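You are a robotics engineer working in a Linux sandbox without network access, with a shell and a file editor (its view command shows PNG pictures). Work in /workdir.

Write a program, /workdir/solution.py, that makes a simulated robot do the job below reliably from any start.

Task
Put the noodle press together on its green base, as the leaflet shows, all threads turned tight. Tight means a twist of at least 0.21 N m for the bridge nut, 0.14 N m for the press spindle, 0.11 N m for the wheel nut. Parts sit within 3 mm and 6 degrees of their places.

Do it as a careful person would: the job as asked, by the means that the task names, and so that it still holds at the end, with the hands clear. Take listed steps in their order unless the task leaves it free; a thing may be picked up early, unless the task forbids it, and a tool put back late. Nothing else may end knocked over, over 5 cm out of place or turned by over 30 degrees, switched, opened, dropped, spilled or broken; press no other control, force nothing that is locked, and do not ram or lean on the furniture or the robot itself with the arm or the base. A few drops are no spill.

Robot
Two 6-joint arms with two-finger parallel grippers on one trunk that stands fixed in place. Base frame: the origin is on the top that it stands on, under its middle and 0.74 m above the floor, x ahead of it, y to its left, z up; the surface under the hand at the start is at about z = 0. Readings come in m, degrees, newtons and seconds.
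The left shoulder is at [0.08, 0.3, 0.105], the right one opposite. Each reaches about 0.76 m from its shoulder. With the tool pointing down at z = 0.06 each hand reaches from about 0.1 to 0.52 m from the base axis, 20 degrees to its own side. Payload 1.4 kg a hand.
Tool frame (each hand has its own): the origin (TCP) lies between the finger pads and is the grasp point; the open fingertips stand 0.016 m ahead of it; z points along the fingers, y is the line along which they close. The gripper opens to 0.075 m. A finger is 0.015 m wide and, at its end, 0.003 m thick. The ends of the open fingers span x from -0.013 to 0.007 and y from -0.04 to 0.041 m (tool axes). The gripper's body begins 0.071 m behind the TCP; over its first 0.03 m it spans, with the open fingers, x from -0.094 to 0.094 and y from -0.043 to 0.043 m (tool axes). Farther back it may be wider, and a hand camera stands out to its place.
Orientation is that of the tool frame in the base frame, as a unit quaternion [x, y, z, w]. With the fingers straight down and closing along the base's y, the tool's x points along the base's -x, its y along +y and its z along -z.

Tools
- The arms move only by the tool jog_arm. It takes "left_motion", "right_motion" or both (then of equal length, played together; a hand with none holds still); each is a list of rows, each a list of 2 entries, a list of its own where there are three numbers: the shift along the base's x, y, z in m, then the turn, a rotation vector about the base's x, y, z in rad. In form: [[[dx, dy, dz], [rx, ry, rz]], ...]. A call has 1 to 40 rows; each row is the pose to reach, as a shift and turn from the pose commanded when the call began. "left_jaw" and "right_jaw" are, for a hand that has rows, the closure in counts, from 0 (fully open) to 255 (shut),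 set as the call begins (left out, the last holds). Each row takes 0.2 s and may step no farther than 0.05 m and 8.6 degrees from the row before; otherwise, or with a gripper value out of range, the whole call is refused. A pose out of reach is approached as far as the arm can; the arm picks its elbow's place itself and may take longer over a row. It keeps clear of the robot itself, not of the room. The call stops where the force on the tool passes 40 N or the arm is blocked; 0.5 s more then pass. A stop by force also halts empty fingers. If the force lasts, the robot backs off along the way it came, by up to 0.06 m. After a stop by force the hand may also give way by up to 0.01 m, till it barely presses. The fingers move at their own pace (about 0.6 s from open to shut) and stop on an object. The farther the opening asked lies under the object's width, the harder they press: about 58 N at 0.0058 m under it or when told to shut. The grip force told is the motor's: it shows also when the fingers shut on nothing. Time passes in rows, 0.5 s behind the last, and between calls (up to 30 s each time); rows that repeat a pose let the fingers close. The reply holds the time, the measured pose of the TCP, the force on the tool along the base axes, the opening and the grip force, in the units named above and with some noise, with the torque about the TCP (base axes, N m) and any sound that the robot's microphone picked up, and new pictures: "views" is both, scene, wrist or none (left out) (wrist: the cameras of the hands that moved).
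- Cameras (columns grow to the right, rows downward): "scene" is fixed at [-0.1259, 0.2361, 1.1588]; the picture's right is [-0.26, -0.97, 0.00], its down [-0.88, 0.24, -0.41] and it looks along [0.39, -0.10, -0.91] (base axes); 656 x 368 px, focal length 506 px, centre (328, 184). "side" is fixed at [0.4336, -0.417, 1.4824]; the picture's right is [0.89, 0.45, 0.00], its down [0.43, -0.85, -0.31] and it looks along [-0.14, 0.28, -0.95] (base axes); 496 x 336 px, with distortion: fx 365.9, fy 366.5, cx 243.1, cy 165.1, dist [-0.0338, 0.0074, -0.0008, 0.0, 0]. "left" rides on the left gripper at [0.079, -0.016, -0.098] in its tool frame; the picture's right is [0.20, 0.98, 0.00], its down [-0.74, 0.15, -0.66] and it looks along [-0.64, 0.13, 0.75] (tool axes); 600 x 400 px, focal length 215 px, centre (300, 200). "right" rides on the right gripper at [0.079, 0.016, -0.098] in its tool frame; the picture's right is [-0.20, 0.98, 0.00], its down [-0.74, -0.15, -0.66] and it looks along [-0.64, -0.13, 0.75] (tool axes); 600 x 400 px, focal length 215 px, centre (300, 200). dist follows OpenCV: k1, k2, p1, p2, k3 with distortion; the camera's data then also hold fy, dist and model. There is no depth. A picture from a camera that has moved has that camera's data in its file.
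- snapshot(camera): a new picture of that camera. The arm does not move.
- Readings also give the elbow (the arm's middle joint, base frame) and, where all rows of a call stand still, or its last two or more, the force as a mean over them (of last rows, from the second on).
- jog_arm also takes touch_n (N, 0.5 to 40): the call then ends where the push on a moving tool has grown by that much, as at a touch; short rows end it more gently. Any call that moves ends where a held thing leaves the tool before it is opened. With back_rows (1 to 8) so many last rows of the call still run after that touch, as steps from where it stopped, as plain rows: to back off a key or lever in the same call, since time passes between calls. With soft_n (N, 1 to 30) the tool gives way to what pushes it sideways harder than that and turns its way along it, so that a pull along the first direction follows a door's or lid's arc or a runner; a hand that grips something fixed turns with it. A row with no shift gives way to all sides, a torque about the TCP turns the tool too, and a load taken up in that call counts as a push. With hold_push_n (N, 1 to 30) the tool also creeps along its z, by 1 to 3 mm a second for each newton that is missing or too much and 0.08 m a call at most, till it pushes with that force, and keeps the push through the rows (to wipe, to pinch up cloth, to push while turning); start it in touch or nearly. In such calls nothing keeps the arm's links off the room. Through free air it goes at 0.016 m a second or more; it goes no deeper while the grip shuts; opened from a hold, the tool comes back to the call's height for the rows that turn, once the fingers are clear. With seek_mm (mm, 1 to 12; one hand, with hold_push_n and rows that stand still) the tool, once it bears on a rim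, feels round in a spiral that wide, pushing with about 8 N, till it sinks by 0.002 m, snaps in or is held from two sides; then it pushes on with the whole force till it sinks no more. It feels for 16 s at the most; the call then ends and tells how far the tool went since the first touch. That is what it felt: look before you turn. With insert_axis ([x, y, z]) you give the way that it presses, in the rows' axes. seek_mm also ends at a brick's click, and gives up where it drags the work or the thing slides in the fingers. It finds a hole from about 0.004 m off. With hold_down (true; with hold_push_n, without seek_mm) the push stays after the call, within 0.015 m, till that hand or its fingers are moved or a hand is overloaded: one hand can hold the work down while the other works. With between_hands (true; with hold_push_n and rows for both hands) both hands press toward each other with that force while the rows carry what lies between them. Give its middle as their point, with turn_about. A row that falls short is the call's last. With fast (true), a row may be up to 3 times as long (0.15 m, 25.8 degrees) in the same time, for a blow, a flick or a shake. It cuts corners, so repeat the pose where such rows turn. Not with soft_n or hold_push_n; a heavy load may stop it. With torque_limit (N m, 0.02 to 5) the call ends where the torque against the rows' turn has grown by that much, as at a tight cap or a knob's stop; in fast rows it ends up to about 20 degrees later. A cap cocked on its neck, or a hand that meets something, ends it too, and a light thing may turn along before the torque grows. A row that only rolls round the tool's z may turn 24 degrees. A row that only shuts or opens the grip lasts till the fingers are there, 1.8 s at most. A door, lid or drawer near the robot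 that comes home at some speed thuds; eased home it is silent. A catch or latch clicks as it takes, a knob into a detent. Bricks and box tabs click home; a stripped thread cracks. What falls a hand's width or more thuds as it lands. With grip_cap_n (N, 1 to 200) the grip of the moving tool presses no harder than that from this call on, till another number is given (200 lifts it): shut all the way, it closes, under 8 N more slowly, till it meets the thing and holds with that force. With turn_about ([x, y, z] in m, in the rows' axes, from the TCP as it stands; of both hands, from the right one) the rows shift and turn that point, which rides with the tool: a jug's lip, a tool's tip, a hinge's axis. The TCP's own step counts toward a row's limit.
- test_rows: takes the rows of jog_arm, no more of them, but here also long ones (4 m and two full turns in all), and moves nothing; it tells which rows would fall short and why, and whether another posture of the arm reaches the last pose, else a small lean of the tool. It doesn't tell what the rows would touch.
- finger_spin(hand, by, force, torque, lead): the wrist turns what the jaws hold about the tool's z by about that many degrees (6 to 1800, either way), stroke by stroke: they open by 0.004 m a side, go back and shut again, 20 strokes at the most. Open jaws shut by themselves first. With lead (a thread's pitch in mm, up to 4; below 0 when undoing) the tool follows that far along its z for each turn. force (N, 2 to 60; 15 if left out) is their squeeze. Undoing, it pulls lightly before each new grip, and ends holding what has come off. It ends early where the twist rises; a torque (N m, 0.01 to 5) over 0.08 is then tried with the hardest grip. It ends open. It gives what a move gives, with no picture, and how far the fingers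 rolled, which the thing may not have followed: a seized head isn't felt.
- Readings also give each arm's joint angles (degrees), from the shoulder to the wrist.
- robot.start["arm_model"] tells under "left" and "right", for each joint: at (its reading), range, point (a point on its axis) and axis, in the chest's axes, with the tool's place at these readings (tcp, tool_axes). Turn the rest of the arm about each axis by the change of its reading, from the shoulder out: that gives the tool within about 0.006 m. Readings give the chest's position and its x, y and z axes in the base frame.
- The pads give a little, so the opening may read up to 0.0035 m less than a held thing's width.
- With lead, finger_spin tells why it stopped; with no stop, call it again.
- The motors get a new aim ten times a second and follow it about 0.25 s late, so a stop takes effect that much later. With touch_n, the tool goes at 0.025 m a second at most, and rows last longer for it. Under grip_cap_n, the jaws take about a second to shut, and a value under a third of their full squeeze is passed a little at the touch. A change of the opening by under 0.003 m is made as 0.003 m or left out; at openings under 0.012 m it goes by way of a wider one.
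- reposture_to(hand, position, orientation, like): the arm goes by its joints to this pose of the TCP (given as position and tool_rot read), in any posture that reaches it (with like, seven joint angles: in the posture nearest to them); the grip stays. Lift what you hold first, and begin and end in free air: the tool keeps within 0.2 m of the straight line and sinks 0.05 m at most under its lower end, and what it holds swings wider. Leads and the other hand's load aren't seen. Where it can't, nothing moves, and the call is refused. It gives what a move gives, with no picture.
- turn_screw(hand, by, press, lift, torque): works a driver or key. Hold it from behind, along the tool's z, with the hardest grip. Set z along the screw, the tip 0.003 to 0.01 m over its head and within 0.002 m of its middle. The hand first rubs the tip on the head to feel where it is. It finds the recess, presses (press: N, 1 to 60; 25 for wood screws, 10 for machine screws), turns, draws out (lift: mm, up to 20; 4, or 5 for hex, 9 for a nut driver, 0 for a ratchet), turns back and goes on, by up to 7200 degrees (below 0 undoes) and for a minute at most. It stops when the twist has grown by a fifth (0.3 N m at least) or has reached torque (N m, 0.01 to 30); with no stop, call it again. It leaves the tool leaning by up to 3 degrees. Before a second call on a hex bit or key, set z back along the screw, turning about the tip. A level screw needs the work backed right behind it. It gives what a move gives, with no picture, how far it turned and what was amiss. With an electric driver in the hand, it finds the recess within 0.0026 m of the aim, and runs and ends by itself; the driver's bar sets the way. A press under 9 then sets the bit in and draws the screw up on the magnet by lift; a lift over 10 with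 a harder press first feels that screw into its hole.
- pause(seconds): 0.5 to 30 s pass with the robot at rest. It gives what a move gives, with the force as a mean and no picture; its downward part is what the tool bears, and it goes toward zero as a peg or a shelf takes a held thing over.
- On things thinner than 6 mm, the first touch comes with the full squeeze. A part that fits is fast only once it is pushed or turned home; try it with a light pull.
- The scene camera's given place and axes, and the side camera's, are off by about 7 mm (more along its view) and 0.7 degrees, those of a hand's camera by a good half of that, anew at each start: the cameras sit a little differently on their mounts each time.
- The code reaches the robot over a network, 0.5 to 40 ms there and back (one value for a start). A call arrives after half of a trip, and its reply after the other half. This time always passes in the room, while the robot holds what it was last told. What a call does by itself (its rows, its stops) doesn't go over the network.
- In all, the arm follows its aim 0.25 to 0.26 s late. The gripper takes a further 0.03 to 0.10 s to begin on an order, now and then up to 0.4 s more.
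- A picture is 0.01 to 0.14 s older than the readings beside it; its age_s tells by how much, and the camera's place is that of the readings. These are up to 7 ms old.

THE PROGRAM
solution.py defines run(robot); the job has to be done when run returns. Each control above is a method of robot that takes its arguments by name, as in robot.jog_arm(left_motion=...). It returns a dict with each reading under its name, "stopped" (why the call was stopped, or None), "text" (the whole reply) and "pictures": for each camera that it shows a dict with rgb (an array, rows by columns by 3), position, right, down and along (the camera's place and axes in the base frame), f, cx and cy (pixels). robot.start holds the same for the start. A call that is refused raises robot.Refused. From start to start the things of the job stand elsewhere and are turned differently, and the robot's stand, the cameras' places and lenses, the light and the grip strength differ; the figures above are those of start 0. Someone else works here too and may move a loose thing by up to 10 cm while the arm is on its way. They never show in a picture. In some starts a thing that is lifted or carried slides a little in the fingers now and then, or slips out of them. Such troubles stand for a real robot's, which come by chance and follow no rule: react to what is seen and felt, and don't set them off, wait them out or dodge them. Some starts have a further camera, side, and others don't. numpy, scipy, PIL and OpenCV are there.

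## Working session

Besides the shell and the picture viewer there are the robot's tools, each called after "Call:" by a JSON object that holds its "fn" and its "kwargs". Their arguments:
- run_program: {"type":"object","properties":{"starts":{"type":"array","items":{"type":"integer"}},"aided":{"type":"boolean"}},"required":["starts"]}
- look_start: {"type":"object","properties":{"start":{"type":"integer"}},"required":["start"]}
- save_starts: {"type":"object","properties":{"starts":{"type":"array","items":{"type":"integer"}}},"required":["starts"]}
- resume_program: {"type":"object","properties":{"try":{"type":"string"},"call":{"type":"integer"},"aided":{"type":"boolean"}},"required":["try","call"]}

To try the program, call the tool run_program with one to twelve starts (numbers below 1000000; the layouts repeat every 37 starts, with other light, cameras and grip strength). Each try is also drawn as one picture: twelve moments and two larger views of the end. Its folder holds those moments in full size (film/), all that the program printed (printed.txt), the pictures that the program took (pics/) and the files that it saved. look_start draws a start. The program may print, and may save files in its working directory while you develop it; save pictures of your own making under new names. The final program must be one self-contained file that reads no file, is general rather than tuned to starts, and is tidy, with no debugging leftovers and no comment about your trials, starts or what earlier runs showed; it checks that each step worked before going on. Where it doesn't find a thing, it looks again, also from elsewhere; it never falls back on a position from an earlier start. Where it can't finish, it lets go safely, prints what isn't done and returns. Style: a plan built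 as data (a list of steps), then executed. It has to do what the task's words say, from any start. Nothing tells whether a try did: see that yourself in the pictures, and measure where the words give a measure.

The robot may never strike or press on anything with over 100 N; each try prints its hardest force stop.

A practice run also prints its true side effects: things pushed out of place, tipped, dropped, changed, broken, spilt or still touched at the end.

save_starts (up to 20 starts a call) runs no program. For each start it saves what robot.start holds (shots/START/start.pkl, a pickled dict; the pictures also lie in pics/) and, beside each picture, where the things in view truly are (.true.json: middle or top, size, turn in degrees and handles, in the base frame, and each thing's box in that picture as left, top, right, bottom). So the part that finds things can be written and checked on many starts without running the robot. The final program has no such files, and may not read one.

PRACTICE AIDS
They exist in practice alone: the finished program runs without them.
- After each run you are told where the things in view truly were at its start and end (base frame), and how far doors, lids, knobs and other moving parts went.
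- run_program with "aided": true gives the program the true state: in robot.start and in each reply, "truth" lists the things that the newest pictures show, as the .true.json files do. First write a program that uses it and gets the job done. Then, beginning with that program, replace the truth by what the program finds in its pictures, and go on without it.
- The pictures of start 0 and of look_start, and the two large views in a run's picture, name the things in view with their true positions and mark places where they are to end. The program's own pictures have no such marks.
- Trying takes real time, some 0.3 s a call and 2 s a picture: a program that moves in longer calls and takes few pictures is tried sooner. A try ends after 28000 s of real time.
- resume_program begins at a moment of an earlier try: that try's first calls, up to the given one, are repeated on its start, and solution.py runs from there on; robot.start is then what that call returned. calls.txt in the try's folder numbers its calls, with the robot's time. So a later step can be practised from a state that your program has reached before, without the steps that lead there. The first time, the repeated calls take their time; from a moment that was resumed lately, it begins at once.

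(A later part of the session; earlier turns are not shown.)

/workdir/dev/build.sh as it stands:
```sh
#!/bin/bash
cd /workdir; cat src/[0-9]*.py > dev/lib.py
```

View /workdir/v/a.png

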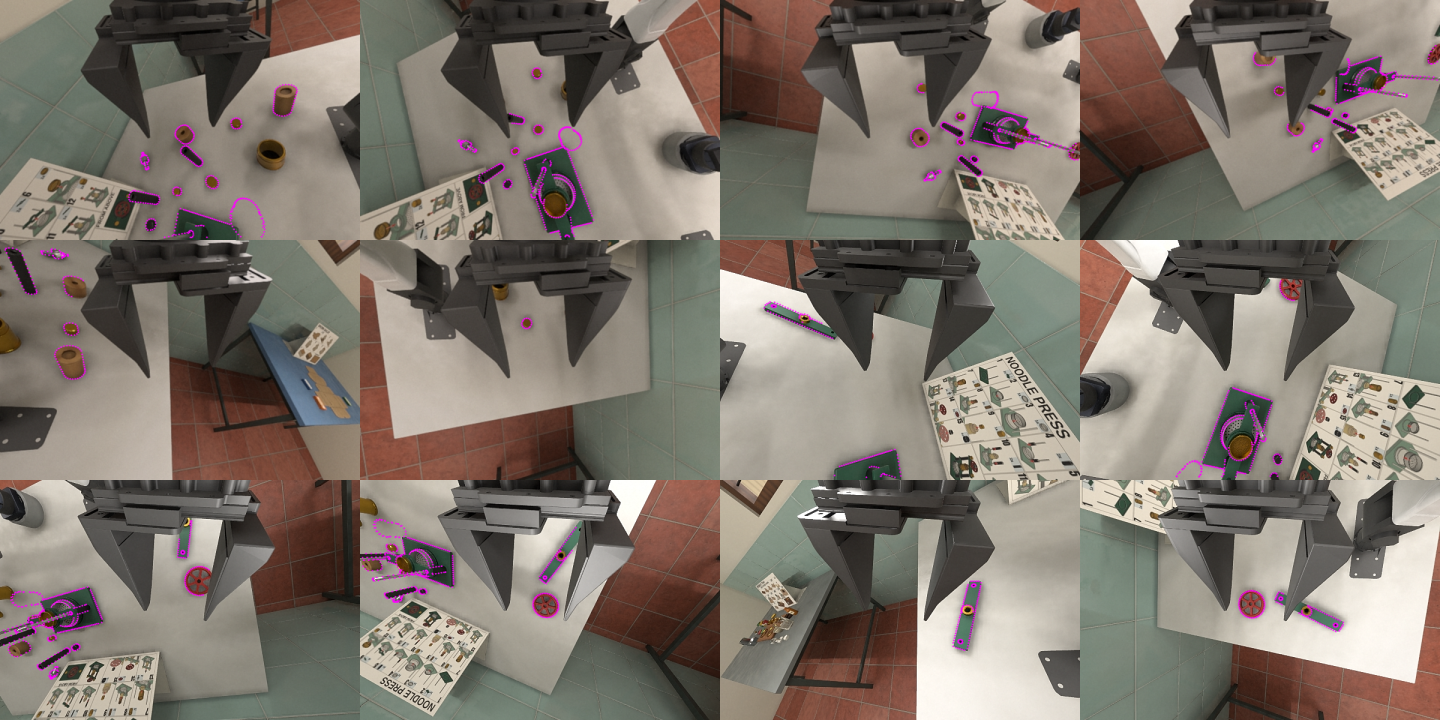

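```bash
cd /workdir; wc -l src/*; cat dev/ed.py; cat dev/exp.py
```

```text
    23 src/00_head.py
   158 src/10_geom.py
   224 src/20_shapes.py
   530 src/30_vision.py
   404 src/40_find.py
   284 src/50_motion.py
   358 src/60_plan.py
   175 src/65_berth.py
   505 src/70_job.py
  2661 total
import os;os.chdir('/workdir')
def edit(f,*pairs):
    import glob
    f=glob.glob(f'src/{f}*')[0] if f.isdigit() else f;s=open(f).read()
    for a,b in pairs:
        if isinstance(a,tuple): i=s.index(a[0]);j=s.index(a[1],i) if a[1] else len(s);s=s[:i]+b+s[j:]
        else: assert s.count(a)==1,(f,a,s.count(a));s=s.replace(a,b)
    open(f,'w').write(s);os.system('bash dev/build.sh')
from harness import *
@guarded
def whole(robot):
    trace();lib.run(Rec(robot));note('END')
def first(n):
  @guarded
  def run(robot):
    trace();del lib.PLAN[n:];lib.run(Rec(robot));note('END')
  return run
def drop(job,thing,rnd,to):
    arm=job.arms[thing.holder];w=job.world
    q1=mirrored(arm.hand,PARK);way=arm.space().way(arm.aim,arm.joints(Berth(arm,thing,to.copy,.03,False).tool(0.2)))
    q=np.vstack([paced(arm.hand,np.linspace(a,b,40),0.8) for a,b in zip(way,way[1:])]);k=min(rnd.integers(0,6),len(q)-3)
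    if k>0: arm.follow(q[:k])
    arm.held=None;at=w.pose(thing)[:3,3];arm.follow(q[k:k+3],opening=min(arm.opening+0.006,.075));w.lose(thing);note(job.robot.n,'DROPPED from',at.round(2))
def drops(table):
  @guarded
  def run(robot):
    trace();job=Job(Rec(robot));job.survey();s=int(os.getcwd().split('start')[-1]);w=job.world;rnd=np.random.default_rng(s)
    for i in table(s):
        step=PLAN[i]._replace(on='base');note('STEP',i,step.kind)
        C=[t for t in w.things if t.kind==step.kind];thing=C[rnd.integers(len(C))];job.wanted=thing;job.ruled_out=[];job.failed_grips=[];job.spent_spots=[];dropped=False
        for k in range(5):
            try:
                if not thing.holder: job.take(step,thing)
                if not dropped: dropped=True;drop(job,thing,rnd,job.seat_pose(step));job.find(thing);abs(w.pose(thing)[2,2])<.5 and rnd.random()<.5 and job.tow(thing,Chooser(w,thing).roll(w.pose(thing),job.allowed));job.take(step,thing)
                note('TAKEN');job.set_down(job.arms[thing.holder]);note('RESULT',tr(job,step.kind));break
            except job.mishaps as t: note('TROUBLE',t)
        job.leave()
    note('END')
  return run
def again(table):
  @guarded
  def run(robot):
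    s=int(os.getcwd().split('start')[-1]);d,n,a,b=table[s];job=resume(robot,f'{d}_start{s}',n)
    try:
        for step in PLAN[a:b]: job.do(step)
    except job.mishaps as t: note('Stopped',t)
    job.leave();note('END')
  return run
def clumsy(p):
  @guarded
  def run(robot):
    trace();rnd=np.random.default_rng(int(os.getcwd().split('start')[-1]));old=Arm.follow;oa=Arm.attach
    def attach(s,*a): oa(s,*a);s.doomed=rnd.random()<p
    def follow(s,q,pressing=False,push=0.0,opening=None,**o):
        if s.held and getattr(s,'doomed',0) and len(q)>12 and not pressing:
            s.doomed=False;k=min(int(14*rnd.random()**1.4),len(q)-4);thing=s.held
            if k: old(s,q[:k])
            s.held=None;at=s.world.pose(thing)[:3,3];old(s,q[k:k+3],opening=min(s.opening+0.006,.075));s.world.lose(thing);note(s.robot.n,'DROPPED from',at.round(2));raise Trouble('test drop')
        return old(s,q,pressing,push,opening,**o)
    Arm.attach=attach;Arm.follow=follow;lib.run(Rec(robot));note('END')
  return run
```

```bash
cd /workdir; cat src/70_job.py
```

```text
# ---------------------------------------------------------------- the job

# A part goes to x on the base, in or on another part.  Heights (mm) are those of its foot: where it
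# begins to engage and where it ends.  It goes the last millimetres (turn) only by turning, and a
# thread must then bear the torque (N m).
Step = namedtuple("Step", "kind x on entry seat turn torque", defaults=[0, 0])
PLAN = [
    Step("drip pan", 0, "base", 22, 18),
    Step("noodle sieve", 0, "drip pan", 35, 21),
    Step("short pillar", ROD_X, "base", 211, 18),
    Step("short pillar", -ROD_X, "base", 211, 18),
    Step("barrel yoke", 0, "base", 211, 73),
    Step("noodle die", 0, "barrel yoke", 89, 83),
    Step("dough barrel", 0, "noodle die", 97, 86),
    Step("wooden plunger", 0, "dough barrel", 146, 86),
    Step("thrust pad", 0, "wooden plunger", 165, 158),
    Step("tall pillar", ROD_X, "base", 211, 83),
    Step("tall pillar", -ROD_X, "base", 211, 83),
    Step("press bridge", 0, "base", 211, 183),
    Step("bridge nut", ROD_X, "base", 211, 197, 7.3, 0.21),
    Step("bridge nut", -ROD_X, "base", 211, 197, 7.3, 0.21),
    Step("press spindle", 0, "press bridge", 207, 176, 9.5, 0.14),
    Step("hand wheel", 0, "press spindle", 247, 225, 9),
    Step("wheel nut", 0, "press spindle", 247, 237, 5.5, 0.11),
]
OUTLOOKS = np.array([[-12, -15, 87, 80, -8, -72], [-2, -22, 99, 78, -33, -99], [54, -2, 88, 77, -53, -106],
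                     [89, -20, 108, 81, -64, -104], [58, -18, 94, 81, 21, 72], [1, -24, 104, 81, 42, 104]]) * DEG
SURVEY = [*OUTLOOKS[:4], PARK, *OUTLOOKS[4:], PARK]
SWINGS = np.array([0, -16, 10]) * DEG
ATTEMPTS = 12


class Job:
    def __init__(self, robot):
        self.robot, self.world = robot, World()
        self.mishaps = Trouble, robot.Refused, ValueError, cv2.error
        self.world.note(robot.start)
        self.arms = {hand: Arm(robot, self.world, hand) for hand in SIDE}
        self.views, self.wanted = [], None
        self.ruled_out, self.failed_grips, self.spent_spots = [], [], []

    # ------------------------------------------------------------ seeing

    def rise(self, arm):
        """Lifts the tool straight up, leaning it outward as much as the wrist needs."""
        start = arm.pose
        tilts = np.arange(0, 60, 2)[:, None] * DEG * np.r_[0, 0, 0, np.sin(arm.q[0]), -np.cos(arm.q[0]), 0]
        path = [arm.q]
        for height in np.arange(0.015, 0.28 - start[2, 3], 0.015):
            q = arm.joints(shift(z=height) @ nudged(start, tilts))
            path.append(q[np.minimum(joint_leeway(q), 3 * DEG).argmax()])
        if len(path) > 1:
            arm.follow(paced(arm.hand, np.array(path), 0.5))

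    def pictures(self, *arms):
        """New views from the cameras of these arms."""
        reply = self.robot.jog_arm(views="wrist", **{arm.hand + "_motion": [[[0, 0, 0], [0, 0, 0]]] for arm in arms})
        self.world.note(reply)
        for arm in self.arms.values():
            arm.check_hold(reply)
        return [self.world.view(arm.hand, reply["pictures"][arm.hand]) for arm in arms]

    def overviews(self):
        return [self.world.view(camera, self.robot.snapshot(camera=camera)["pictures"][camera])
                for camera in self.robot.start["pictures"] if camera not in SIDE]

    @contextmanager
    def keeping_views(self):
        try:
            yield
        finally:
            self.world.kept = []

    def gather(self, swing):
        """Adds views of the whole table to the kept ones, from outlooks that are swung aside by an angle."""
        for hand, postures in (("left", [PARK]), ("right", SURVEY), ("left", SURVEY)):
            for q in postures:
                self.arms[hand].travel(mirrored(hand, q if q is PARK else q + np.r_[swing, np.zeros(5)]))
                if q is not PARK:
                    self.world.kept += self.pictures(self.arms[hand])
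        self.world.kept += self.overviews()

    def survey(self):
        world = self.world
        world.kept = [world.view(camera, picture) for camera, picture in self.robot.start["pictures"].items()]
        for arm in self.arms.values():
            self.rise(arm)
        for swing in SWINGS:
            self.gather(swing)
            if sum(len(sightings(world, view, ["base"], 0.6)) for view in world.kept) >= 4:
                break
        map_table(world, world.kept)
        if missing(world, "base"):
            raise Trouble("the base is nowhere to be seen")
        find_leaflet(world, world.kept, world.the("base"))
        world.add("wall", backward(world.pose(world.the("base"))), spread_of(1, 1))
        if not take_stock(world, world.kept):
            self.gather(SWINGS[1])
            take_stock(world, world.kept)
        align_spokes(world, world.kept, world.the("hand wheel"))
        world.kept = []

    def look(self, *arms):
        """Fits the world to new pictures from these arms; gives each seen thing's support."""
        self.views = self.pictures(*arms)
        supports = self.study(self.views)
        built = [support for thing, support in supports.items() if thing.fitted or thing.kind == "base"]
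        if built and np.median(built) < 0.25 and follow_base(self.world, self.views, self.overviews()) > 0.008:
            raise Trouble("the base has shifted")
        return supports

    def study(self, views):
        world = self.world
        for thing in world.present:
            if thing.holder:
                world.loosen(thing, spread_of([0.4, 0.1, 0.4], 0.5), np.zeros(3))
            else:
                world.loosen(thing, resting_spread(thing.kind, thing.anchor, 0.3, 0.1))
        supports, changed = world.supports(world.fit(views)), False
        for thing, support in supports.items():
            if thing.holder:
                changed |= self.follow_slide(views, thing, support)
            elif support < 0.3 and not thing.fitted and thing.kind != "base":
                if paints_of(thing.kind) or thing is self.wanted or len(views) > 2:
                    thing.lost = True
                    changed |= locate(world, views, thing, NEARBY, least_support(thing.kind) + 0.1)
                    thing.lost = False
            if thing.kind == "hand wheel" and not thing.holder and (support > 0.3 or changed):
                align_spokes(world, views, thing)
        return world.supports(world.fit(views)) if changed else supports

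    def follow_slide(self, views, thing, support):
        """Tries whether the views show a held thing slid or tipped in the fingers."""
        if support > (0.9 if len(views) > 1 else 0.6):
            return False
        world, arm, large = self.world, self.arms[thing.holder], bounding_ball(thing.kind)[1] > 0.025
        top = max([0] + [piece.high for piece in SHAPES[thing.kind] if 2.2 * piece.radius > arm.opening])
        slides = [(drop, 0) for drop in np.arange(0, max(top - inverse(world.local(thing))[2, 3], MM), 0.007)]
        if support < 0.75:
            slides += product((0, 0.007), (0, -10, 10) if large else [0])
        poses = [shift(*-drop * arm.pose[2, :3]) @ turn(1, angle * DEG) @ world.local(thing) for drop, angle in dict.fromkeys(slides)]
        if support < 0.4:
            poses.append(inverse(arm.hold.pose))
        return world.try_poses(views, thing, poses, spread_of([2.5, 1, 2.5], [2, 4, 2] if large else [1, 2, 1]), support + 0.06)

    def find_on_base(self, step, thing):
        """Looks from two sides whether a thing is in its place, or stuck on the way there."""
        world, seat = self.world, self.seat_pose(step)
        for arm in sorted(self.arms.values(), key=lambda arm: length((arm.pose - seat)[:3, 3])):
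            arm.travel(viewpoint(world, arm.space(), middle_of(thing.kind, seat), 0.22, 40 * DEG))
        support = self.look(*self.arms.values()).get(thing, 0.65)
        poses = list(seat @ shift(z=np.linspace(step.turn, step.entry - step.seat, 3) * MM))
        for piece in SHAPES[thing.kind]:
            if piece.colour == "hole":
                poses += list(poses[0] @ shift(piece.x) @ turn(2, np.array([8, -8, 16, -16]) * DEG) @ shift(-piece.x))
        if world.try_poses(self.views, thing, [seat, *poses], spread_of(4, 4), max(support - 0.05, 0.4)):
            thing.lost = False
        thing.fitted = self.sits(thing, seat, step.turn * MM * bool(step.torque))

    def sits(self, thing, seat, leeway=0.0):
        """Whether the thing is seen on its seat, or up to so far above it."""
        pose = inverse(seat) @ self.world.pose(thing)
        off = pose[:3, 3] - np.clip(pose[2, 3], 0, leeway) * UP
        return not thing.lost and length(off) < 0.0035 and pose[2, 2] > np.cos(6 * DEG)

    def look_at(self, arm, point, distance, elevation, across=None):
        """Adds a view of a point on the table to the kept ones."""
        self.park(self.arms[OTHER[arm.hand]])
        arm.travel(viewpoint(self.world, arm.space(), point, distance, elevation * DEG, across))
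        self.look(arm)
        self.world.kept += self.views

    def nearest_arms(self, point):
        return sorted(self.arms.values(), key=lambda arm: length(arm_root(arm.hand) - point))

    def find(self, thing):
        """Seeks a lost thing: from over its last place with either hand, then all over the table."""
        world = self.world
        last = middle_of(thing.kind, world.pose(thing)) * [1, 1, 0]
        with self.keeping_views():
            for arm in self.nearest_arms(last):
                self.look_at(arm, last, 0.32, 65)
                reach = NEARBY * (2 if paints_of(thing.kind) else 1)
                if locate(world, world.kept, thing, reach, least_support(thing.kind) + 0.1, True, self.ruled_out):
                    break
            else:
                self.gather(RANDOM.uniform(*SWINGS[1:]))
                self.study(world.kept[2:])
                if not locate(world, world.kept, thing, ANYWHERE, least_support(thing.kind), True, self.ruled_out):
                    self.ruled_out = []
                    raise Trouble("it is nowhere to be seen")
        if thing.kind in TUMBLING | BARS:
            self.inspect(thing)

    def inspect(self, thing):
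        """Looks closely at a thing, from above and from where its ends differ most, to tell how it rests."""
        world, kind = self.world, thing.kind
        arm = self.nearest_arms(world.pose(thing)[:3, 3])[0]
        with self.keeping_views():
            for distance, elevation in ((0.18, 70), (0.13 + height_of(kind) / 2, 35)):
                pose = world.pose(thing)
                across = pose[:3, 2] if kind in LYING else np.cross(UP, pose[:3, 2])
                self.look_at(arm, middle_of(kind, pose), distance, elevation, across)
                thing.lost = True
                locate(world, world.kept, thing, 0.06, 0.3, True, hunches=[pose])
            if thing.lost:
                self.ruled_out.append(middle_of(kind, world.pose(thing)))
                raise Trouble("a close look doesn't show it")
            settle_attitude(world, world.kept, thing)

    # ------------------------------------------------------------ taking and setting down

    def park(self, arm):
        if joint_travel(arm.q - mirrored(arm.hand, PARK)) > 0.03:
            arm.travel(mirrored(arm.hand, PARK))

    def untangle(self):
        """Makes room when an arm is hemmed in: each hand backs off to where it has most, and an empty one parks."""
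        for arm in self.arms.values():
            with suppress(*self.mishaps):
                poses = shift(*0.02 * np.mgrid[-1:2, -1:2, 0:3].reshape(3, -1)) @ arm.pose
                q = arm.joints(poses)
                rooms = arm.space().room(q) + arm.space().room((q + arm.q) / 2)
                arm.glide(poses[np.argmax(rooms - (joint_leeway(q) < 0))], 0.3)
                if not arm.held:
                    self.park(arm)

    def allowed(self, hand, pose):
        """Whether a grip is worth trying: it hasn't failed, and the robot's own guard lets the tool there."""
        arm = self.arms[hand]
        if any(length(step_between(pose, failed) / spread_of(15, 20)) < 1 for failed in self.failed_grips):
            return False
        if min(length(pose[:2, 3] - arm_root(side)[:2]) for side in SIDE) > 0.27 and pose[0, 3] > 0.2:
            return True
        self.park(self.arms[OTHER[hand]])
        rows = step_between(tool_pose(hand, arm.aim), tool_pose(hand, np.linspace(arm.aim, arm.joints(shift(z=-0.004) @ pose), 40)))
        return not re.search(r"40 \(row", self.robot.test_rows(**{hand + "_motion": rows.reshape(-1, 2, 3).tolist()})["text"])

    def approach(self, thing, transfer):
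        """Puts the open fingers round the thing, checking on the way that it is there; tells whether they got there."""
        world, arm, hold = self.world, self.arms[transfer.hand], transfer.hold

        def above(height):
            pose = world.pose(thing) @ transfer.spin @ hold.pose
            return pose @ shift(z=-height) if transfer.towed or thing.holder else shift(z=height) @ pose

        planned, clear, arm.hold = above(0), above(hover(thing.kind)), hold
        if not thing.holder:
            self.park(self.arms[OTHER[arm.hand]])
        arm.stay(opening=hold.opening)
        arm.travel(arm.joints(clear))
        for height in (0.015, 0.0):
            if self.look(arm).get(thing, 1) < least_support(thing.kind) - 0.19 and not thing.holder:
                self.ruled_out.append(middle_of(thing.kind, world.pose(thing)))
                self.failed_grips.append(planned)
                world.lose(thing)
            if thing.lost or length(step_between(planned, above(0)) / spread_of(12, 12)) > 1:
                arm.glide(clear)
                raise Trouble("it isn't where it was")
            arm.glide(above(height))
        return arm.settle(above(0), 1.2 * MM) < 0.004

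    def pick(self, thing, transfer):
        arm = self.arms[transfer.hand]
        grasped = self.approach(thing, transfer) and arm.grasp()
        taken_at, lift = arm.pose, shift(z=lift_for(self.world, thing))
        if grasped:
            arm.attach(thing, transfer.spin)
            arm.glide(lift @ taken_at, 0.4)
            if arm.read("force")[2] > -8 or (arm.pose - lift @ taken_at)[2, 3] > -0.025:
                arm.settle(lift @ taken_at, 0.012, 1)
                self.look(arm)
                return
        self.failed_grips.append(taken_at)
        arm.release()
        arm.glide(lift @ taken_at)
        self.look(arm)
        raise Trouble("the fingers didn't get it")

    def turn_over(self, thing):
        """Passes a thing that is held from beneath to the other hand, which holds it from above."""
        giver, taker = self.arms[thing.holder], self.arms[OTHER[thing.holder]]
        transfer = Chooser(self.world, thing).meeting(giver)
        giver.travel(giver.joints(transfer.goal @ inverse(self.world.local(thing))))
        grasped = self.approach(thing, transfer) and taker.grasp()
        emptied = giver if grasped else taker
        emptied.release()
        if grasped:
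            taker.attach(thing, transfer.spin)
        emptied.glide(emptied.pose @ shift(z=-hover(thing.kind)))
        self.look(giver, taker)
        if not grasped:
            raise BadGrip("the other hand didn't get it")

    def tow(self, thing, transfer):
        """Drags the thing over the table, and looks where it has got to."""
        world, arm = self.world, self.arms[transfer.hand]
        way = shift(*(transfer.goal - world.pose(thing))[:2, 3])
        self.approach(thing, transfer)
        arm.stay(opening=0, grip_cap_n=30)
        arm.glide(way @ arm.pose, 0.25, push=0 if transfer.hold.width else 3, pressing=True)
        arm.release()
        arm.glide(arm.pose @ shift(z=-hover(thing.kind)))
        world.put(thing, transfer.goal, spread_of(1, 1))
        world.lose(thing)

    def watch(self, berth, elevation):
        """Sends the other hand to where its camera sees the berth's entry from the side."""
        world, arm, watcher = self.world, berth.arm, self.arms[OTHER[berth.arm.hand]]
        space, mouth = Space(world, watcher.hand, watcher.opening, other_q=berth.postures()), berth.seat()[:3, 3] + berth.entry * UP
        across = mouth - (arm.pose @ world.mount(arm.hand))[:3, 3]
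        watcher.travel(viewpoint(world, space, mouth, 0.18, elevation, across))

    def bring(self, berth, elevation=20 * DEG):
        """Carries the held thing to just over its entry, and lines it up under both cameras."""
        arm = berth.arm
        self.park(self.arms[OTHER[arm.hand]])
        arm.travel(arm.joints(berth.tool(berth.entry + 0.022)))
        self.watch(berth, elevation)
        for height in (0.01, 0.004):
            self.look(*self.arms.values())
            arm.glide(berth.tool(berth.entry + height))
        arm.settle(berth.tool(berth.entry + 0.003), 0.9 * MM)

    def let_go(self, berth, height=0.0, on=None):
        """Leaves the thing at this height over its seat; tells whether both cameras then show it there."""
        world, arm, thing = self.world, berth.arm, berth.thing
        left_at, seat = world.pose(thing), shift(z=height) @ berth.seat()
        aside = np.clip((left_at - seat)[:2, 3], -MM, MM) if on else (left_at - seat)[:2, 3]
        arm.release()
        thing.fitted = bool(on)
        world.put(thing, shift(*aside) @ seat @ turn(2, yaw_of(inverse(seat) @ left_at)),
                  spread_of([1, 1, 0.5], [0.3, 0.3, 1]) if on else resting_spread(thing.kind, seat, 2, 2), on)
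        arm.glide(shift(z=0.02) @ arm.pose, 0.4)
        views = self.pictures(*self.arms.values())
        support = self.study(views).get(thing, 1)
        if support < 0.6 and not world.try_poses(views, thing, [left_at], spread_of(3, 4), max(support + 0.2, 0.55)) and support < 0.25:
            world.lose(thing)
        arm.glide(shift(z=berth.entry - height - berth.rest + 0.008) @ arm.pose, 0.6)
        return self.sits(thing, shift(z=height) @ berth.seat())

    def set_down(self, arm, spot=None):
        """Puts the held thing on the table."""
        if spot is None:
            spot = Chooser(self.world, arm.held, self.spent_spots).spot_for(arm.hand, arm.hold)
        self.spent_spots.append(middle_of(arm.held.kind, spot))
        berth = Berth(arm, arm.held, spot.copy, hover(arm.held.kind) - 0.022, False)
        self.bring(berth, 30 * DEG)
        berth.sink(0, 0.5 * MM)
        self.let_go(berth)

    def lower(self, arm):
        """Puts the held thing straight down on whatever is under it."""
        start, thing = arm.pose, arm.held
        for _ in range(40):
            arm.nudge(np.r_[-0.01 * UP, 0, 0, 0])
            if arm.read("force")[2] > 5.5:
                break
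        arm.release()
        self.world.lose(thing)
        arm.glide(start)

    def put_away(self, arm):
        try:
            self.set_down(arm)
        except BadGrip:
            self.lower(arm)

    # ------------------------------------------------------------ the steps

    def place_of(self, step):
        return self.world.pose(self.world.the("base")) @ shift(step.x * MM, 0, step.seat * MM)

    def seat_pose(self, step):
        """Where a part goes in: as near to its place as the part that takes it allows."""
        seat, below = self.place_of(step), self.world.pose(self.world.the(step.on))
        aside = (below @ shift(step.x * MM, 0, step.entry * MM - below[2, 3]) - seat)[:2, 3]
        return shift(*unit(aside) * max(length(aside) - 0.5 * MM, 0)) @ seat

    def take(self, step, thing):
        """Gets the thing into a hand, held so that it can go to its place."""
        for _ in range(6):
            if thing.lost:
                self.find(thing)
            if thing.kind in LYING:
                self.inspect(thing)
            rise = (step.entry - step.seat) * MM + 0.025
            transfer = Chooser(self.world, thing, self.spent_spots).choose(self.seat_pose(step), rise, step.turn > 0, self.allowed)
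            if not transfer:
                self.failed_grips = []
                self.world.lose(thing)
                raise Trouble("neither hand can take it where it seems to be")
            if transfer.towed:
                self.tow(thing, transfer)
                continue
            self.pick(thing, transfer)
            if thing.kind in BARS and self.world.pose(thing)[2, 2] < 0.7:
                self.turn_over(thing)
            if transfer.goal is None:
                return
            self.set_down(self.arms[thing.holder], transfer.goal)
        raise Trouble("no grip suits its place")

    def fit(self, step, thing, attempt):
        """Puts the held thing in its place, or into the start of its thread."""
        arm = self.arms[thing.holder]
        berth = Berth(arm, thing, partial(self.seat_pose, step), (step.entry - step.seat) * MM, step.turn > 0,
                      slide=0.04 if step.x and not step.turn else 0.0)
        self.bring(berth, (20, 40, 10)[attempt % 3] * DEG)
        height, look = step.turn * MM if step.torque else 0.0, partial(self.look, *self.arms.values())
        try:
            berth.insert(step.turn * MM + berth.rest, look)
            if step.turn and not step.torque:
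                berth.key()
            look()
            if not berth.is_down(height + berth.rest) or length(berth.offset[:2]) > 0.005:
                raise Trouble("it doesn't go in")
            if step.torque:
                berth.start_thread()
            if not (step.turn or step.x):
                berth.centre(self.place_of(step))
        except Trouble:
            if berth.withdraw() or not arm.held:
                raise
        thing.fitted = self.let_go(berth, height, self.world.the("base"))
        if not thing.fitted:
            raise Trouble("it doesn't sit in its place")

    def screw(self, step, thing):
        """Turns a thing that has caught its thread down till it is tight."""
        world, chooser = self.world, Chooser(self.world, thing)
        hand, hold = chooser.options[chooser.rate_goal(self.seat_pose(step), 0.035, True).argmax()]
        arm, seat = self.arms[hand], partial(self.seat_pose, step)
        arm.hold, height = hold, np.clip((world.pose(thing) - seat())[2, 3], MM, step.turn * MM)
        berth = Berth(arm, thing, seat, 0.012, True)
        self.park(self.arms[OTHER[hand]])
        arm.stay(opening=hold.opening)
        arm.travel(arm.joints(berth.tool(height + 0.025)))
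        self.watch(berth, 20 * DEG)
        self.look(*self.arms.values())
        arm.glide(berth.tool(height))
        arm.settle(berth.tool(height), 1.2 * MM)
        world.loosen(thing, spread_of([0, 0, step.turn / 2], 0))
        try:
            berth.tighten(height, step.torque)
        except Trouble:
            arm.release()
            arm.glide(shift(z=0.025) @ arm.pose)
            self.look(*self.arms.values())
            raise
        world.put(thing, seat(), spread_of(1, 1))
        if not self.let_go(berth, 0.0, world.the("base")):
            raise Trouble("it is tight short of its place")

    def do(self, step):
        """Carries a step out; after a mishap it goes on from whatever state that left."""
        spare = [thing for thing in self.world.things if thing.kind == step.kind and not thing.fitted]
        thing = min(spare, key=lambda thing: (thing.lost, length((self.world.pose(thing) - self.seat_pose(step))[:2, 3])))
        self.wanted, regrip = thing, False
        self.ruled_out, self.failed_grips, self.spent_spots = [], [], []
        for attempt in range(ATTEMPTS):
            held_before = bool(thing.holder)
            try:
                if thing.holder and regrip:
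                    self.put_away(self.arms[thing.holder])
                aside = length((self.world.pose(thing) - self.seat_pose(step))[:2, 3])
                if not (thing.fitted or thing.holder) and aside < (0.08 if thing.lost else 0.02):
                    self.find_on_base(step, thing)
                if not (thing.fitted or thing.holder):
                    self.take(step, thing)
                if not thing.fitted:
                    self.fit(step, thing, attempt)
                if step.torque:
                    self.screw(step, thing)
                return
            except self.mishaps as trouble:
                print(f"{step.kind}: {trouble}")
                regrip = isinstance(trouble, BadGrip) or (held_before and not regrip)
                if isinstance(trouble, NoWay):
                    self.untangle()
        raise Trouble(f"the {step.kind} could not be fitted")

    def leave(self):
        """Sets down what is still held, and clears the hands off the work."""
        for arm in sorted(self.arms.values(), key=lambda arm: not arm.held):
            for empty in (self.put_away, self.put_away, self.lower):
                with suppress(*self.mishaps):
                    if arm.held:
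                        empty(arm)
            with suppress(*self.mishaps):
                self.park(arm)


def run(robot):
    job, steps = Job(robot), list(PLAN)
    try:
        job.survey()
        while steps:
            job.do(steps[0])
            steps.pop(0)
    except job.mishaps as trouble:
        print(f"Stopped: {trouble}.  Not done: {', '.join(step.kind for step in steps)}.")
    job.leave()
```

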